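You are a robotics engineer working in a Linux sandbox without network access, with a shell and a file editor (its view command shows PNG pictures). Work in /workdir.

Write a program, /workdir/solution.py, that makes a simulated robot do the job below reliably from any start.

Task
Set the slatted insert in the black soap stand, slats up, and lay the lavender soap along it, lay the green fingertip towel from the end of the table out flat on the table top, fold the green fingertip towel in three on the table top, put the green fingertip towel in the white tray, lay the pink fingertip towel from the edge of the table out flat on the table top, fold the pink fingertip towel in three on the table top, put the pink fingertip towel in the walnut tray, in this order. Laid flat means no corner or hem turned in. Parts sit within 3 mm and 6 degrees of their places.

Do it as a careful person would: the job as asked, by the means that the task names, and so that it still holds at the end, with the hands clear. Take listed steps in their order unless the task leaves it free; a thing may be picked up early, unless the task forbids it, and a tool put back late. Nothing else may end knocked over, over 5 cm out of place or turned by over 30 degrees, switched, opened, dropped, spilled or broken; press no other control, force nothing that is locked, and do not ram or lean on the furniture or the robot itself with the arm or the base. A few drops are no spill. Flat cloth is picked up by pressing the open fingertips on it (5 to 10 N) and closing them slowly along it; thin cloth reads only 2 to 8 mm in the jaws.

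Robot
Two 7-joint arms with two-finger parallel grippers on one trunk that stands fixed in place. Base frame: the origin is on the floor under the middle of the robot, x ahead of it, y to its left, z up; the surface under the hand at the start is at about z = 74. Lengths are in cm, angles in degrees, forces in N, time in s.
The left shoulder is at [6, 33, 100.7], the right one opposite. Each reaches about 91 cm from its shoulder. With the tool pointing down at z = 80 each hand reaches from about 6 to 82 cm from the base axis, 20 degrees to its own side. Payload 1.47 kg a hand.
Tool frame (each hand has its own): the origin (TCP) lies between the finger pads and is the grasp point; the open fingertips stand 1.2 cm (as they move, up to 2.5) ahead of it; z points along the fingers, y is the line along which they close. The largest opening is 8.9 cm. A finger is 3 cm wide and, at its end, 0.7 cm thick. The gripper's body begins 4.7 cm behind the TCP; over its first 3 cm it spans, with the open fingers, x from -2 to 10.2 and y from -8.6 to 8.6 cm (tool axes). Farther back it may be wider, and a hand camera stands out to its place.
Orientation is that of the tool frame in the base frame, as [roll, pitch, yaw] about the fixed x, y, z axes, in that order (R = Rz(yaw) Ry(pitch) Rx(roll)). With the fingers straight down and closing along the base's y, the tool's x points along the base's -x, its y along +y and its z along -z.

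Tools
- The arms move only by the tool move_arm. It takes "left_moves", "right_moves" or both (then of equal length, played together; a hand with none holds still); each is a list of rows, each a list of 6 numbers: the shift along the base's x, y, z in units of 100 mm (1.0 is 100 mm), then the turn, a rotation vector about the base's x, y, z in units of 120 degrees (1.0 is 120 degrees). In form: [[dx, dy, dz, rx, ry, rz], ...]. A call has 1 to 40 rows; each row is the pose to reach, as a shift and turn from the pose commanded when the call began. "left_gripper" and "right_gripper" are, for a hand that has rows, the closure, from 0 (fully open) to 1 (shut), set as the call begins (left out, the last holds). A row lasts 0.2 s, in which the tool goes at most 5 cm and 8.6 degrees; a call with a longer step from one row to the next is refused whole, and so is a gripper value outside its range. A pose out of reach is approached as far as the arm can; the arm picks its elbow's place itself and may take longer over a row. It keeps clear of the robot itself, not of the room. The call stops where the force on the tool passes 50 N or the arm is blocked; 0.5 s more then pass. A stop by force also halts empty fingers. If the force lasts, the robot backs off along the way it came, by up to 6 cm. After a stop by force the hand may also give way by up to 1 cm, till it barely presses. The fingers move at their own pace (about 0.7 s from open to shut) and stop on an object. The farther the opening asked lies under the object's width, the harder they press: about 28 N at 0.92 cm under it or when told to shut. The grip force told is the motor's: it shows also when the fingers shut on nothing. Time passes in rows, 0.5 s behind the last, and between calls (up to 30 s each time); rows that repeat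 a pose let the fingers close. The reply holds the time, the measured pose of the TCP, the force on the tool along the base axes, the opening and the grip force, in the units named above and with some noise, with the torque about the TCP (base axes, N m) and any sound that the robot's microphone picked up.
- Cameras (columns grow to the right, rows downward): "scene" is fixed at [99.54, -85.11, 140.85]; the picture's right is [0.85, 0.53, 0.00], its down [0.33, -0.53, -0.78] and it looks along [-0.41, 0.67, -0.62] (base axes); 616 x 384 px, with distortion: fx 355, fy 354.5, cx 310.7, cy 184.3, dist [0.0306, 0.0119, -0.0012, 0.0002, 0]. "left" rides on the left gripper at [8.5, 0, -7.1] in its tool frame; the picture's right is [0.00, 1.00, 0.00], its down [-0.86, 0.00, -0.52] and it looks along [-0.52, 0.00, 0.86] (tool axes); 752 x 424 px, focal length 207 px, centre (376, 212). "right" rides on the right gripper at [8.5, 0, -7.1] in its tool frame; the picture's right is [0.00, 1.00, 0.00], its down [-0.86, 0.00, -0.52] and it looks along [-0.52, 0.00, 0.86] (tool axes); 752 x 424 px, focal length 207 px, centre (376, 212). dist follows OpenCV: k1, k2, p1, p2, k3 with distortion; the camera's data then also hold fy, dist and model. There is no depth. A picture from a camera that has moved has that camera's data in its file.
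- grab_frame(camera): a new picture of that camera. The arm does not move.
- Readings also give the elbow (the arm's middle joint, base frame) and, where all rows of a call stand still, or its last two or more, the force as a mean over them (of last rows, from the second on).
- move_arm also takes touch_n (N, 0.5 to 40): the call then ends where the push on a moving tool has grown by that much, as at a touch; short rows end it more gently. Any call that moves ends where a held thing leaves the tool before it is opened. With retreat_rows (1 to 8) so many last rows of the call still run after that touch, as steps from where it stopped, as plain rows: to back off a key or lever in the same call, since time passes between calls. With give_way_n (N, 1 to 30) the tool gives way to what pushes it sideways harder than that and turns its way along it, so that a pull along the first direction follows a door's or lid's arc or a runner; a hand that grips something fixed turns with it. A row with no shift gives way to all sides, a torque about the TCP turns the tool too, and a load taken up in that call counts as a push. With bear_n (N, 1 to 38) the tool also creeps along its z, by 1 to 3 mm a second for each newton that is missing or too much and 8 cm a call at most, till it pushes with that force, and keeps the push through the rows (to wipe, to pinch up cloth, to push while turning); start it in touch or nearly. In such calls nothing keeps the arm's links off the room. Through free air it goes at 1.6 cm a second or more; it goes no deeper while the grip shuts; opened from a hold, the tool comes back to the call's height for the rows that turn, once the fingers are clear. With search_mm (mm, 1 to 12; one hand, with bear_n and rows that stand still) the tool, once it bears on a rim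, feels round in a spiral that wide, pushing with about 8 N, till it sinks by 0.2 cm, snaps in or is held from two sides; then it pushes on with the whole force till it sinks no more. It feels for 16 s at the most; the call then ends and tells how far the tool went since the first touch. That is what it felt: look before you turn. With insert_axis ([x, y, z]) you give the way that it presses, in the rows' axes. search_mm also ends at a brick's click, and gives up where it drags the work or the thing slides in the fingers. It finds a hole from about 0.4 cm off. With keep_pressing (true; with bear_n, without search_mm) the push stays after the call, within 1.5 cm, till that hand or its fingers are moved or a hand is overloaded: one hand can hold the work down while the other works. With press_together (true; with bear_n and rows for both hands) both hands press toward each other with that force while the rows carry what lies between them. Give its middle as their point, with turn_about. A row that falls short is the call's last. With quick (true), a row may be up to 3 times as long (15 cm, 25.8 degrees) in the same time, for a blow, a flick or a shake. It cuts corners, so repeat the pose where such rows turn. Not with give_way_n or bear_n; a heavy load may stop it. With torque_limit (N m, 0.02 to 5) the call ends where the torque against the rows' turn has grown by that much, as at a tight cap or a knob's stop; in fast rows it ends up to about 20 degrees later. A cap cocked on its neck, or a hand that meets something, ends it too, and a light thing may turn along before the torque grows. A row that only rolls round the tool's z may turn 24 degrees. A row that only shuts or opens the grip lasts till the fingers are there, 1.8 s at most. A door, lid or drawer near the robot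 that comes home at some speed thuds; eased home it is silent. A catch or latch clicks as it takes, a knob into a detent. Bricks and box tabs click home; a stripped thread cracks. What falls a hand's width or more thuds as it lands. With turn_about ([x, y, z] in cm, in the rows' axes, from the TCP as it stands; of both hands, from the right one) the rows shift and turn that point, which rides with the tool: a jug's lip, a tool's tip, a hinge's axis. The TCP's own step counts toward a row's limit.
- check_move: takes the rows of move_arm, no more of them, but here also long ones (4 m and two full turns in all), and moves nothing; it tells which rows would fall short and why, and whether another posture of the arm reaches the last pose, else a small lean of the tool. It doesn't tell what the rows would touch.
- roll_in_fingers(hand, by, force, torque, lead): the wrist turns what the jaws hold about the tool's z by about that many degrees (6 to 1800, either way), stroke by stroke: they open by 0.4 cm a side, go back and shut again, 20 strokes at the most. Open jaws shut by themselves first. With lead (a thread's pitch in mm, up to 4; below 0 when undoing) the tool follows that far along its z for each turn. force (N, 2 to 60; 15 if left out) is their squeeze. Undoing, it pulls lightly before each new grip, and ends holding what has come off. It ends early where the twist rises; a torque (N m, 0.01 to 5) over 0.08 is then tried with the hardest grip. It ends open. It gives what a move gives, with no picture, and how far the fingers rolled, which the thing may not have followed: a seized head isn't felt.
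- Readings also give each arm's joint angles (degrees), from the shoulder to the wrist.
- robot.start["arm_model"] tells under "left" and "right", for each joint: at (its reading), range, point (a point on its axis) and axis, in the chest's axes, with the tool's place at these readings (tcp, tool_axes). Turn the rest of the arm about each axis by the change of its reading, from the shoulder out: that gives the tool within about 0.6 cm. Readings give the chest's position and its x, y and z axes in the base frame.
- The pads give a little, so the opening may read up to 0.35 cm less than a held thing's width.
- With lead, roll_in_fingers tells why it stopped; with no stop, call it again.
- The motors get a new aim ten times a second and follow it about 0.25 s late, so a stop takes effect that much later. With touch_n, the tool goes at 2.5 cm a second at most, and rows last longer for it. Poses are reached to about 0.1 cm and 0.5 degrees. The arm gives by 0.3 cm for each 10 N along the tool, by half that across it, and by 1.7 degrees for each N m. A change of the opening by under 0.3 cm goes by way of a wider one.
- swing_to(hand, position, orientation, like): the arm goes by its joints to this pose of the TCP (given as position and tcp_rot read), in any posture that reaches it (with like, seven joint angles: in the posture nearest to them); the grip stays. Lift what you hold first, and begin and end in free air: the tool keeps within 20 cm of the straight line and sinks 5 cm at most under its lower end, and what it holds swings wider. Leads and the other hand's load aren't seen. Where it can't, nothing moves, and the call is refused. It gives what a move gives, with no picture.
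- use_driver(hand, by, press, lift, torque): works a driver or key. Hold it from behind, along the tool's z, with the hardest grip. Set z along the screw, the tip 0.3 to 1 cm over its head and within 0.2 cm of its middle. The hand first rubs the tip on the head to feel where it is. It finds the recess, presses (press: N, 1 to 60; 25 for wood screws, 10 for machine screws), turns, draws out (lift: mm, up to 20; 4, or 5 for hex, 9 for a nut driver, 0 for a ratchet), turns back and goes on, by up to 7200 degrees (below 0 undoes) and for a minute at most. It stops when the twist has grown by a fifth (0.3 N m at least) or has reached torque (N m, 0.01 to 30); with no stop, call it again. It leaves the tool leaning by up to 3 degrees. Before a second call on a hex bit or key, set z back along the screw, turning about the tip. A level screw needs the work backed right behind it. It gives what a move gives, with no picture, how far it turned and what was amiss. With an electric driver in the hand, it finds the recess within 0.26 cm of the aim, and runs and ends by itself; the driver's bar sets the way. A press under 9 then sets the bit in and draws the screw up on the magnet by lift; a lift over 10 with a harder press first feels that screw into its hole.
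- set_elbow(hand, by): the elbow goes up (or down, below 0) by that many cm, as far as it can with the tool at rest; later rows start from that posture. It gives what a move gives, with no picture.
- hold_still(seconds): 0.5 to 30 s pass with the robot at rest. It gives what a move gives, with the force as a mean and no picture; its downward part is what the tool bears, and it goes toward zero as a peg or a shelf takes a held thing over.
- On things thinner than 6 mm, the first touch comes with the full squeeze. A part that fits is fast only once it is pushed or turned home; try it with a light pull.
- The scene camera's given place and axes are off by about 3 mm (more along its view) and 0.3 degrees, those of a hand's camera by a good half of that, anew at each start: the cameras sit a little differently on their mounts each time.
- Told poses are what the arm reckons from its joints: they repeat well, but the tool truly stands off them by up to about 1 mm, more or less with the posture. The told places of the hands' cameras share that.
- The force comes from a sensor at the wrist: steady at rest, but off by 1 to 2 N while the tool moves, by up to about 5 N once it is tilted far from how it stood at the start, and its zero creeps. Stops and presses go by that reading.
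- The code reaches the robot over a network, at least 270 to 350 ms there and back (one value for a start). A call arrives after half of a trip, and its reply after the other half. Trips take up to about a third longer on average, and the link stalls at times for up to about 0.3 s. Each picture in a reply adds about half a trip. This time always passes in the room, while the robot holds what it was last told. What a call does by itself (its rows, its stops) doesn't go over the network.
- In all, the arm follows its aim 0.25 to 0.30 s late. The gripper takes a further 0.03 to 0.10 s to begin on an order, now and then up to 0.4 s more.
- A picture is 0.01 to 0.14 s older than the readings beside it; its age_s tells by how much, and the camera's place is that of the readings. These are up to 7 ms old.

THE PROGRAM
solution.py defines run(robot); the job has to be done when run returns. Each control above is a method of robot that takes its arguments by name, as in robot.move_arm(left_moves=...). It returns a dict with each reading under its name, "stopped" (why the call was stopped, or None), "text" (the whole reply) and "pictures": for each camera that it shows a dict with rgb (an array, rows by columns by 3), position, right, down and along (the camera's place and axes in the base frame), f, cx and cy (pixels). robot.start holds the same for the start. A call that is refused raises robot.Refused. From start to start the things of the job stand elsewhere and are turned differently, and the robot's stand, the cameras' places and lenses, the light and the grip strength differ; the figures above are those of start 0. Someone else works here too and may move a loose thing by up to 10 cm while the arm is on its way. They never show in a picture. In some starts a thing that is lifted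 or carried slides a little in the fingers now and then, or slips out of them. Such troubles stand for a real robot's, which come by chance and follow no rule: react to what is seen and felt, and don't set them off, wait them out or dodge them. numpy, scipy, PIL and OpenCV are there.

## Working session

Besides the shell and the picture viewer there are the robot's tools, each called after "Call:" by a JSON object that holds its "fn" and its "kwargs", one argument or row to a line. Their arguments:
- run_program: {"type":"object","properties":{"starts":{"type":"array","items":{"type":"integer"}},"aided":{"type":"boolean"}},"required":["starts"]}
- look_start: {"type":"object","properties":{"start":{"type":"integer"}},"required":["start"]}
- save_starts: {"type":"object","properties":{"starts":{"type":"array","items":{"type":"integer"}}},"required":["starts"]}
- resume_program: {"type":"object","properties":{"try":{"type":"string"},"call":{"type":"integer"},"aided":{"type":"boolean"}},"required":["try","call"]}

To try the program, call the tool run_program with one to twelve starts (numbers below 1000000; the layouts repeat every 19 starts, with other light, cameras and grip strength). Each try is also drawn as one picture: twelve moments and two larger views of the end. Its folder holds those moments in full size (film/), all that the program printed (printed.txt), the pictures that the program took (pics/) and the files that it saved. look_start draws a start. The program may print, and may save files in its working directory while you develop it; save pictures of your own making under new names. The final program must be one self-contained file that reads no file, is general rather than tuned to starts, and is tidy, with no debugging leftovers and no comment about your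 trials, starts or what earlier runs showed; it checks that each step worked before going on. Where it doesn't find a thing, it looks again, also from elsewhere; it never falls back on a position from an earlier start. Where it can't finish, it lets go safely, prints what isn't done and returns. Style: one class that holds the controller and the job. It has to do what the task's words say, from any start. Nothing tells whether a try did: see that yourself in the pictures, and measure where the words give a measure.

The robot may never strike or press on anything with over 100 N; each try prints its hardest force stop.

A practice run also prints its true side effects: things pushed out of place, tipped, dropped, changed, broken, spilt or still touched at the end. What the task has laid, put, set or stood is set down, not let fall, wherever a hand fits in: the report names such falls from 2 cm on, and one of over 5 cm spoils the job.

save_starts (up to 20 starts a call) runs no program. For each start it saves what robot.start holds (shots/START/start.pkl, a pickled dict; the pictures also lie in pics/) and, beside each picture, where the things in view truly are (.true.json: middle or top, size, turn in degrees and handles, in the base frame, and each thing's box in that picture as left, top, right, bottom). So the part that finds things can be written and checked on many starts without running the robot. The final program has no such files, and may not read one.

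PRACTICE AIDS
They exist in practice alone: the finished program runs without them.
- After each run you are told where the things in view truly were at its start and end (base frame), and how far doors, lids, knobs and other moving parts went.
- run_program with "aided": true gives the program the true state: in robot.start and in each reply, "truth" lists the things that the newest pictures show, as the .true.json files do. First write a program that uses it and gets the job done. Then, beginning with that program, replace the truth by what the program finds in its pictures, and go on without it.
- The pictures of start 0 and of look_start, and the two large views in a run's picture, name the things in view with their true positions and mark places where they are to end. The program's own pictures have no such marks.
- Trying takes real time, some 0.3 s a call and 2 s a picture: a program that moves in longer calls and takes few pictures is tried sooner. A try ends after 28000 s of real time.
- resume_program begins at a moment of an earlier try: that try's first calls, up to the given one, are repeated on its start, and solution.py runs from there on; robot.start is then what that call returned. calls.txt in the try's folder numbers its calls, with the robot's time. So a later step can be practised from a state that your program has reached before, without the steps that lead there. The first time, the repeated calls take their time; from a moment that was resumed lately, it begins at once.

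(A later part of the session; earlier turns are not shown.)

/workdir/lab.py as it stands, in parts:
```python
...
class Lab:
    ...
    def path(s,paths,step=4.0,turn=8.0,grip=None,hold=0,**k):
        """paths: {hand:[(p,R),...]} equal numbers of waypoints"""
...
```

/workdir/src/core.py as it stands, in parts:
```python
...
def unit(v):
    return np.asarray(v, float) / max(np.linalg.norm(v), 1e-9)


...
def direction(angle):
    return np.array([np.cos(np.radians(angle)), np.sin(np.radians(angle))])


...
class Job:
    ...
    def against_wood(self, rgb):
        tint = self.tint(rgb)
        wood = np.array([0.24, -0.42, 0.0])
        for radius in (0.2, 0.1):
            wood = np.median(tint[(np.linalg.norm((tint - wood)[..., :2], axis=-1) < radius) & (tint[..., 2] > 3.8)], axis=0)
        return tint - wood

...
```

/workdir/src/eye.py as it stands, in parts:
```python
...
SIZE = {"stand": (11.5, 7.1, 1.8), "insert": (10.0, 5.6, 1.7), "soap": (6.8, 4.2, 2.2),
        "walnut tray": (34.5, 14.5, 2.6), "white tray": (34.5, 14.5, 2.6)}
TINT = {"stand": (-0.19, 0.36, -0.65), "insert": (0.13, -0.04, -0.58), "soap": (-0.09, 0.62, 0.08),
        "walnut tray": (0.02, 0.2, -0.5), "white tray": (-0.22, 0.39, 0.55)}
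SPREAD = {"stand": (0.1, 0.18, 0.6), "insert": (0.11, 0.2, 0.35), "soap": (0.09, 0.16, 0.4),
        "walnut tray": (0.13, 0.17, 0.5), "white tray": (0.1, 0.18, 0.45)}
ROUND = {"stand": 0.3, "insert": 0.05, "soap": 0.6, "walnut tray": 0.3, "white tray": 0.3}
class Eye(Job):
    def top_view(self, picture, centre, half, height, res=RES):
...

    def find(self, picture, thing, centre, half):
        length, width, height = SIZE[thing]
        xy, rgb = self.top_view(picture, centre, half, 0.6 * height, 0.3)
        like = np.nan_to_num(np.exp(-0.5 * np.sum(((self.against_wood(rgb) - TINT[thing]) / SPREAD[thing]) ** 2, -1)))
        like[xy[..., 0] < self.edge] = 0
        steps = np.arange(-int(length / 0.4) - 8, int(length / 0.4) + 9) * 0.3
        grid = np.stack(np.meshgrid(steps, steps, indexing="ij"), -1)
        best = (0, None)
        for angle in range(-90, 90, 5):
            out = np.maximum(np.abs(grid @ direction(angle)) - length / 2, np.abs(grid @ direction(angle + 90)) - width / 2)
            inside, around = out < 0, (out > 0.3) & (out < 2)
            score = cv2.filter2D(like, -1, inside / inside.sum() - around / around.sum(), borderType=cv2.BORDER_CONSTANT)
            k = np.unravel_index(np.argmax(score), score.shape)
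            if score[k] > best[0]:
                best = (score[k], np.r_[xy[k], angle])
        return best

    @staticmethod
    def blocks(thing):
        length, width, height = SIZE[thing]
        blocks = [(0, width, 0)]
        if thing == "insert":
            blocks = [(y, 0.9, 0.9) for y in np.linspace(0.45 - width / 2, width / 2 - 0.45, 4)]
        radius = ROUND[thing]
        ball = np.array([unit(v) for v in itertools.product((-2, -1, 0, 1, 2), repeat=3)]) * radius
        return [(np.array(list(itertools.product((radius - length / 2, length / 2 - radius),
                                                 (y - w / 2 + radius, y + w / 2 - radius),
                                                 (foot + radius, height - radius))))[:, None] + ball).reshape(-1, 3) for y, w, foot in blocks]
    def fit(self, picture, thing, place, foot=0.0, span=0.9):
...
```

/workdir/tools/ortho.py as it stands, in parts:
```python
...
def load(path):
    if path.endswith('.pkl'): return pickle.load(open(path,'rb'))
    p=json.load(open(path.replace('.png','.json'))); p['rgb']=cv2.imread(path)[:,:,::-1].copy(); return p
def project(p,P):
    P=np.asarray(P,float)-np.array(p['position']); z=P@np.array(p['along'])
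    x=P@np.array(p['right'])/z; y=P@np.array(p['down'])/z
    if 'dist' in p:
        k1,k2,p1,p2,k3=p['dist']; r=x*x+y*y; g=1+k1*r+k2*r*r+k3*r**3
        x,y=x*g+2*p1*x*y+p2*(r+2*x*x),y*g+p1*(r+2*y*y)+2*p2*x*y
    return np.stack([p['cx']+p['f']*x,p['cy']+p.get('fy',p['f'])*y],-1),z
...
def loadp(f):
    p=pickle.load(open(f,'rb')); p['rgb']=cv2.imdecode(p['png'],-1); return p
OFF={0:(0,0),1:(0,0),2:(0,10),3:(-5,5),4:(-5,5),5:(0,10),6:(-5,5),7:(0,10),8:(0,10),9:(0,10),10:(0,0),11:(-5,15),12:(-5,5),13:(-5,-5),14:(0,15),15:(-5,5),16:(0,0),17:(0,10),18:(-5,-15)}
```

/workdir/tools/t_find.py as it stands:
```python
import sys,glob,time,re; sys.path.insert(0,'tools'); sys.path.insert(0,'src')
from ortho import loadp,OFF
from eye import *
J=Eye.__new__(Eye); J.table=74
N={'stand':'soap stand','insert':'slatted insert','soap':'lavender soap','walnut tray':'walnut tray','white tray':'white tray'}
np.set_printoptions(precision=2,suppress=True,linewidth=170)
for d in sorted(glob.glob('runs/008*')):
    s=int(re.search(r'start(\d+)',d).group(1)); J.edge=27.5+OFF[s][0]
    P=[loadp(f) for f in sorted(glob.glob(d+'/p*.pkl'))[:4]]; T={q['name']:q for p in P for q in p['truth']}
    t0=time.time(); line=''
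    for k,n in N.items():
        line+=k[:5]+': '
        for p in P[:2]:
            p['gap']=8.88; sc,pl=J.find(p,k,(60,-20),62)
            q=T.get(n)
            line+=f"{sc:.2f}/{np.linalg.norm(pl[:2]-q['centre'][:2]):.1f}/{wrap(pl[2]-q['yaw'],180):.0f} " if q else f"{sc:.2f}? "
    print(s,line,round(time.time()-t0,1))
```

View /workdir/view/a.png

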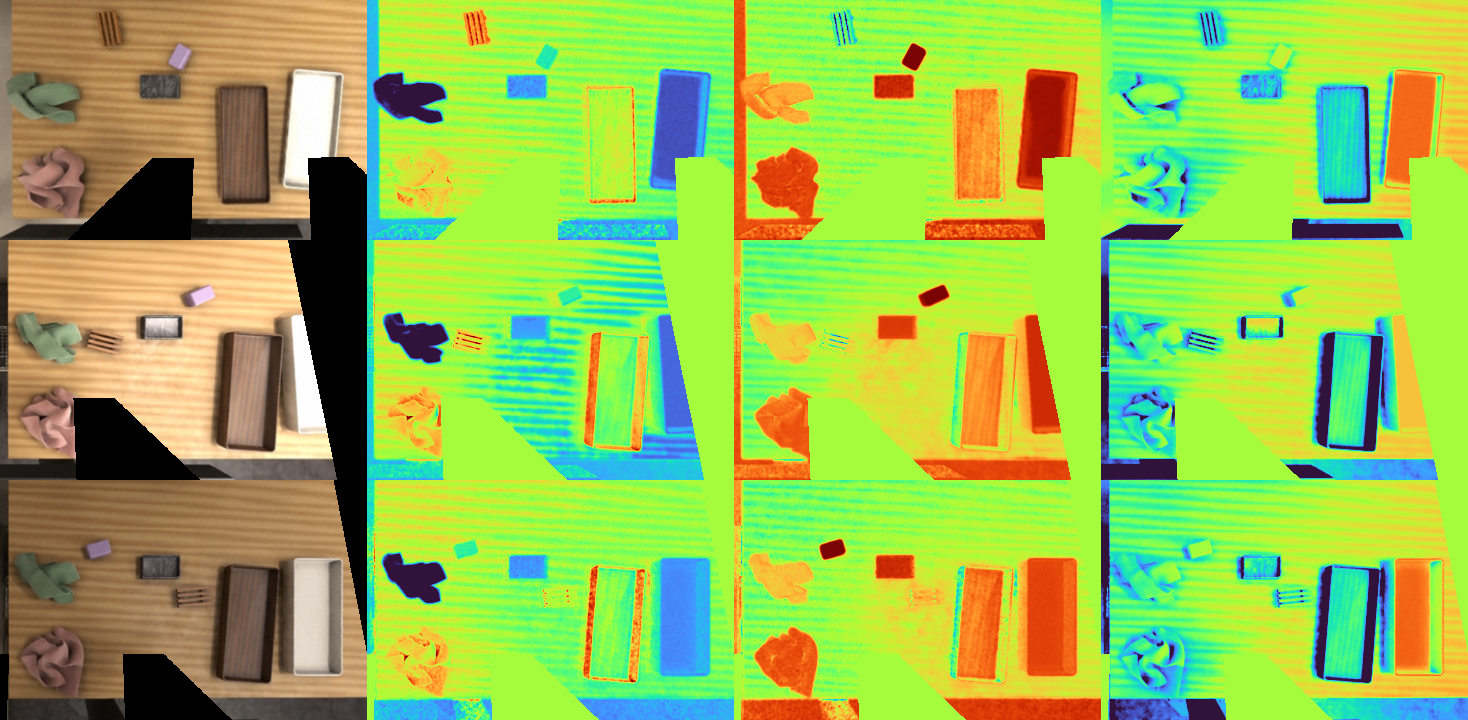

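```bash
cd /workdir && python3 - <<'E'
import re
s=open('src/eye.py').read()
a=s.index('    def find('); b=s.index('    @staticmethod\n    def blocks')
s=s[:a]+'''    def find(self, picture, thing, centre, half):
        length, width, height = SIZE[thing]
        xy, rgb = self.top_view(picture, centre, half, 0.7 * height, 0.25)
        tint = self.against_wood(rgb)
        if thing == "insert":
            like = np.nan_to_num(np.clip(tint[..., 2], -1.5, 0.3))
        else:
            like = np.exp(-0.5 * np.sum(((tint - TINT[thing]) / SPREAD[thing]) ** 2, -1))
            like = np.nan_to_num(np.clip(2.5 * like - 0.45, 0, 1)) * (xy[..., 0] > self.edge)
        steps = np.arange(-int(2.3 * length) - 9, int(2.3 * length) + 10) * 0.25
        grid = np.stack(np.meshgrid(steps, steps, indexing="ij"), -1)
        best = (0, None)
        for angle in range(-90, 90, 5):
            beyond, aside = np.abs(grid @ direction(angle)) - length / 2, grid @ direction(angle + 90)
            out = np.maximum(beyond, np.abs(aside) - width / 2)
            masks = [(out < 0, (out > 0.3) & (out < 2))]
            if thing == "insert":
                masks = [((beyond < 0) & (np.abs(aside - slot - slat) < 0.3), (beyond < 0) & (np.abs(aside - slot) < 0.25))
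                         for slot, slat in ((-1.57, 0.8), (0, -0.8), (0, 0.8), (1.57, -0.8))]
            score = np.min([cv2.filter2D(like, -1, more / more.sum() - less / less.sum()) for more, less in masks], axis=0)
            score[xy[..., 0] < self.edge + 1] = 0
            k = np.unravel_index(np.argmax(score), score.shape)
            if score[k] > best[0]:
                best = (score[k], np.r_[xy[k], angle])
        return best

'''+s[b:]
s=s.replace('"walnut tray": (0.02, 0.2, -0.5)','"walnut tray": (0.07, 0.17, -0.9)').replace('"walnut tray": (0.13, 0.17, 0.5)','"walnut tray": (0.25, 0.25, 0.5)')
open('src/eye.py','w').write(s)
s=open('tools/t_find.py').read()
s=s.replace("T={q['name']:q for p in P for q in p['truth']}","T={q['name']:q for f in glob.glob(f'shots/{s}/pics/*.true.json') for q in __import__('json').load(open(f))['things']}; T.update({q['name']:q for p in P for q in p['truth']})")
open('tools/t_find.py','w').write(s)
E
python3 tools/t_find.py
```

```text
0 stand: 0.97/0.2/0 0.98/0.4/0 inser: 0.46/0.3/1 0.42/0.5/1 soap: 0.95/0.1/-2 0.99/0.4/-2 walnu: 0.51/79.8/-2 0.60/0.3/-2 white: 0.83/0.9/2 0.80/1.4/2  7.1
1 stand: 0.94/0.2/0 0.98/0.4/0 inser: 0.37/0.9/0 0.40/0.5/0 soap: 0.94/0.2/-1 0.97/0.2/-1 walnu: 0.43/80.4/5 0.67/1.3/0 white: 0.86/0.3/0 0.76/0.3/0  6.9
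11 stand: 0.96/0.2/0 0.95/0.2/0 inser: 0.51/0.6/1 0.32/0.1/1 soap: 0.92/0.1/-1 0.97/0.1/-1 walnu: 0.40/6.0/-2 0.80/0.1/3 white: 0.87/0.7/2 0.93/0.2/2  6.8
16 stand: 0.95? 0.97? inser: 0.63/0.6/-1 0.45/0.6/-1 soap: 0.93/0.1/0 0.98/0.1/0 walnu: 0.48/78.3/5 0.74/0.5/0 white: 0.84/0.6/-2 0.70/0.4/-2  6.7
18 stand: 0.76/0.2/0 0.97/0.0/0 inser: 0.72/0.1/-1 0.51/0.4/-1 soap: 0.87/0.6/0 0.97/0.3/0 walnu: 0.51/98.4/-86 0.43/73.2/-41 white: 0.41? 0.83?  6.7
3 stand: 0.96/0.2/0 0.97/0.2/0 inser: 0.60/0.7/0 0.56/0.8/0 soap: 0.93/0.3/-1 0.97/0.3/-1 walnu: 0.43/5.7/-6 0.76/0.9/-1 white: 0.84/1.5/0 0.78/0.3/0  6.7
5 stand: 0.94/0.2/0 0.95/0.0/0 inser: 0.50/0.1/0 0.35/0.3/0 soap: 0.93/0.2/3 0.95/0.3/3 walnu: 0.41/5.2/-2 0.84/0.4/-2 white: 0.80/0.9/2 0.85/0.2/-3  6.5
8 stand: 0.95/0.6/0 0.98/0.6/0 inser: 0.41/0.9/1 0.68/1.2/1 soap: 0.93/0.5/2 0.94/0.4/-3 walnu: 0.36/3.0/1 0.83/0.7/1 white: 0.85/0.1/0 0.89/0.4/0  7.1
```

```bash
cd /workdir && cat > tools/t_fit.py <<'E'
import sys,glob,time,re; sys.path.insert(0,'tools'); sys.path.insert(0,'src')
from ortho import loadp,OFF
from eye import *
J=Eye.__new__(Eye); J.table=74
N={'stand':'soap stand','insert':'slatted insert','soap':'lavender soap'}
rng=np.random.default_rng(0)
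for d in sys.argv[1:]:
    print(d)
    out={k:'' for k in N}; t0=time.time(); n=0
    for f in sorted(glob.glob(d+'/p*.pkl'))[4:]:
        p=loadp(f); h='left' if 'left' in f else 'right'; gap=p['state'][h+'_finger_gap']
        fw=unit(np.cross([0,0,1],p['right'])[:2]); rt=unit(p['right'][:2])
        for q in p['truth']:
            for k,nm in N.items():
                if q['name']==nm:
                    px=J.project(p,np.array(q['centre']))
                    if abs(px[0]-376)>110 or not 40<px[1]<300: continue
                    true=np.r_[q['centre'][:2],q['yaw']]; foot=q['centre'][2]-SIZE[k][2]/2-74
                    if foot<0.15: foot=0
                    pl,sc=J.fit(p,k,true+rng.uniform(-1,1,3)*[.5,.5,5],foot); n+=1
                    e=pl-true; out[k]+=f" {f.split('/')[-1][1:4]}{h[0]}{'*' if gap<6 else ''}({10*e[:2]@fw:.1f},{10*e[:2]@rt:.1f},{e[2]:.0f}|{sc:.2f})"
    for k in N: print('  ',k,out[k])
print((time.time()-t0)/n)
E
python3 tools/t_fit.py runs/008_start{0,3,11,16}
```

```text
runs/008_start0
   stand  020r(7.0,1.2,-1|1.29) 028r*(2.4,5.7,-0|0.99) 030r*(1.0,3.4,0|0.57) 032r*(0.6,5.2,-0|0.64) 035r*(-9.3,0.6,-1|0.86) 039r(0.4,3.7,0|0.97) 042r(-1.5,0.2,-0|0.81) 048r*(0.4,7.3,1|0.78) 050r*(1.6,3.2,0|0.64) 052r*(-9.2,2.4,-2|0.76) 055r*(0.3,3.6,0|0.70) 059r(0.3,3.7,0|1.05)
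   insert  010r(1.7,2.0,0|1.06) 016r*(-1.2,0.7,-0|0.85) 020r(0.7,1.2,0|1.08) 022r(1.2,1.0,-0|1.04) 028r*(-2.9,3.4,-0|0.84) 030r*(0.8,3.0,0|0.87) 032r*(1.6,3.7,-0|0.95) 035r*(1.6,2.9,-0|1.05) 039r(0.9,3.1,-0|1.18) 050r*(-3.7,2.9,-0|0.90) 052r*(2.0,2.4,-1|0.53) 055r*(2.8,0.5,-4|0.52) 059r(1.8,6.5,5|0.62)
   soap  028r*(2.7,-1.2,-10|0.62) 030r*(-0.8,1.8,0|0.76) 039r(-2.3,3.1,-1|1.13) 042r(0.1,2.3,-0|1.22) 048r*(-0.0,3.7,1|0.87) 050r*(0.7,3.1,1|0.94) 052r*(1.4,3.3,1|0.91) 055r*(1.3,2.5,1|0.84) 059r(1.9,3.1,-1|1.11)
runs/008_start3
   stand  028l*(-0.7,-2.0,0|1.05) 030l*(-0.4,-0.8,0|0.64) 032l*(-10.4,10.3,-0|0.71) 035l*(-11.2,1.8,1|0.85) 039l(-1.1,-0.8,0|1.09) 042r(0.8,-4.3,1|1.04) 048r*(0.1,3.1,1|0.84) 050r*(1.2,-0.8,0|0.68) 052r*(0.3,-0.2,1|0.74) 055r*(0.2,-0.8,0|0.74) 059r(-0.3,-0.4,0|1.06)
   insert  010l(-0.0,-0.9,-0|1.09) 016l*(-0.1,-0.8,0|0.84) 020l(0.1,-0.3,-0|1.13) 022l(0.1,-0.2,-0|1.08) 028l*(-0.3,-0.6,0|0.86) 030l*(0.0,-0.9,-0|0.80) 032l*(-0.1,-0.7,-0|1.00) 035l*(0.1,-0.9,0|1.16) 039l(0.2,-0.7,0|1.35) 042r(5.6,-6.8,0|1.31) 050r*(-13.8,-0.4,0|1.02) 052r*(1.5,1.0,2|0.58) 055r*(2.8,-2.4,-2|0.57) 059r(2.7,-3.6,-4|0.68)
   soap  042r(-0.7,-2.4,0|1.28) 048r*(-0.8,-1.6,0|0.92) 050r*(-0.1,-0.5,-1|0.91) 052r*(0.3,-0.2,-1|0.92) 055r*(0.3,-1.9,1|0.87) 059r(0.7,-1.2,0|1.18)
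runs/008_start11
   stand  016l*(-2.5,3.1,0|0.93) 018l*(-1.7,1.7,0|0.68) 020l*(-7.4,1.9,0|0.80) 023l*(-2.5,1.0,-1|0.74) 027l(-2.4,2.1,0|1.06) 036l*(-2.7,1.6,-0|0.86) 038l*(-0.5,1.6,0|0.71) 040l*(-2.4,2.1,1|0.79) 043l*(-2.5,2.0,0|0.78) 047l(-2.1,1.6,0|1.16)
   insert  010l(-0.5,2.1,1|1.00) 016l*(-0.2,-13.6,0|0.79) 018l*(-0.7,1.3,0|0.82) 020l*(0.1,1.6,0|0.99) 023l*(-0.7,1.8,0|1.17) 027l(-1.1,2.2,0|1.43) 038l*(-11.1,1.7,0|1.13) 040l*(-1.0,0.4,-2|0.60) 043l*(0.3,5.6,5|0.59) 047l(0.9,-3.8,1|0.75)
   soap  016l*(-1.9,1.5,1|1.41) 030l(-0.1,1.0,1|1.36) 036l*(-0.1,1.7,0|1.22) 038l*(-0.6,1.7,0|1.24) 040l*(0.3,1.6,0|1.26) 043l*(-0.3,1.3,0|1.22) 047l(-0.7,1.1,0|1.58)
runs/008_start16
   stand  010r(0.3,2.4,0|0.87) 016r*(1.8,2.4,-0|1.02) 018r*(1.0,0.6,0|0.59) 020r*(-8.7,-1.9,0|0.67) 023r*(-1.1,-2.0,-1|0.71) 027r(-0.2,0.8,0|1.00) 030r(4.9,-7.4,-0|0.74) 036r*(-0.4,3.8,1|0.81) 038r*(1.4,0.6,0|0.65) 040r*(1.6,1.0,0|0.74) 043r*(-8.1,0.1,-1|0.74) 047r(-0.1,0.9,0|1.05)
   insert  010r(-0.4,0.6,-0|0.97) 016r*(0.3,1.3,-0|0.97) 018r*(0.2,0.4,0|0.93) 020r*(0.2,0.7,-0|0.97) 023r*(1.5,1.0,-0|1.08) 027r(0.9,0.9,-0|1.23) 036r*(1.1,2.3,-0|1.07) 038r*(-14.4,0.9,0|0.98) 040r*(1.4,2.0,1|0.54) 043r*(1.7,2.0,1|0.54) 047r(2.2,4.0,4|0.64)
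   soap  018r*(0.3,7.7,-11|0.62) 027r(-1.5,1.5,0|1.18) 030r(0.8,-0.3,1|1.25) 036r*(-0.5,0.9,0|1.02) 038r*(0.2,0.7,-0|1.05) 040r*(1.3,1.0,0|0.98) 043r*(0.5,0.7,-0|0.92) 047r(0.9,0.8,-0|1.16)
0.08715205807839671
```

```bash
cd /workdir && for s in 0 1 3 5 11 16; do echo $s; grep -B1 -A1 "force on the tool changed" runs/008_start$s/log.txt | grep -v "pic\|--" | cut -c14-100 | grep "stopped"; done; grep "#33" runs/008_start0/log.txt; grep -A22 "^33\b" runs/008_start0/calls.txt | head -5 | cut -c1-600
```

```text
0
#17] run<<module> 5 R[49.1, -4.5, 0.9] F[0.1, -0.1, 0.4] g5.6 stopped in row 5 (right h
#33] run<<module> 12 R[67.0, -8.5, 1.9] F[0.1, 0.1, -0.5] g5.6 stopped in row 8 (right 
#53] run<<module> 12 R[67.0, -8.5, 3.2] F[0.3, -0.5, -0.2] g4.2 stopped in row 3 (right
1
#21] run<<module> 12 R[67.0, -8.5, 1.7] F[-0.1, -0.3, 0.6] g5.59 stopped in row 10 (rig
#37] run<<module> 5 L[49.1, -4.5, 0.0] F[0.0, 0.5, 0.4] g4.21 stopped in row 5 (left ha
#53] run<<module> 13 R[67.1, -8.5, 3.2] F[-0.1, -0.2, 0.3] g4.21 stopped in row 3 (righ
3
#17] run<<module> 5 L[44.1, 0.5, 0.5] F[0.0, -0.1, 0.4] g5.6 stopped in row 5 (left han
#33] run<<module> 12 L[62.0, -3.5, 1.7] F[0.1, -0.1, 0.5] g5.6 stopped in row 9 (left h
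#53] run<<module> 12 R[62.1, -3.5, 3.2] F[-0.4, -0.5, -0.4] g4.2 stopped in row 3 (righ
5
#21] run<<module> 12 L[67.0, 1.5, 1.6] F[0.3, 0.0, 0.3] g5.61 stopped in row 10 (left h
11
#21] run<<module> 12 L[62.0, 6.5, 1.6] F[0.2, -0.3, 0.3] g5.59 stopped in row 9 (left h
#41] run<<module> 12 L[62.0, 6.5, 3.1] F[0.3, -0.1, -0.2] g4.21 stopped in row 3 (left 
16
#21] run<<module> 13 R[67.0, -8.5, 1.7] F[0.5, 0.4, 0.4] g5.6 stopped in row 10 (right 
#41] run<<module> 13 R[67.0, -8.5, 3.2] F[0.1, 0.3, 0.9] g4.2 stopped in row 3 (right h
[   56  55.6 #33] run<<module> 12 R[67.0, -8.5, 1.9] F[0.1, 0.1, -0.5] g5.6 stopped in row 8 (right hand): the force on the tool changed by as much as was asked; the commanded pose now lies on the row's line, as far along as the tool got
33 55.6 s move_arm
34 57.0 s move_arm
35 57.4 s grab_frame
36 59.2 s move_arm
37 60.5 s move_arm
```

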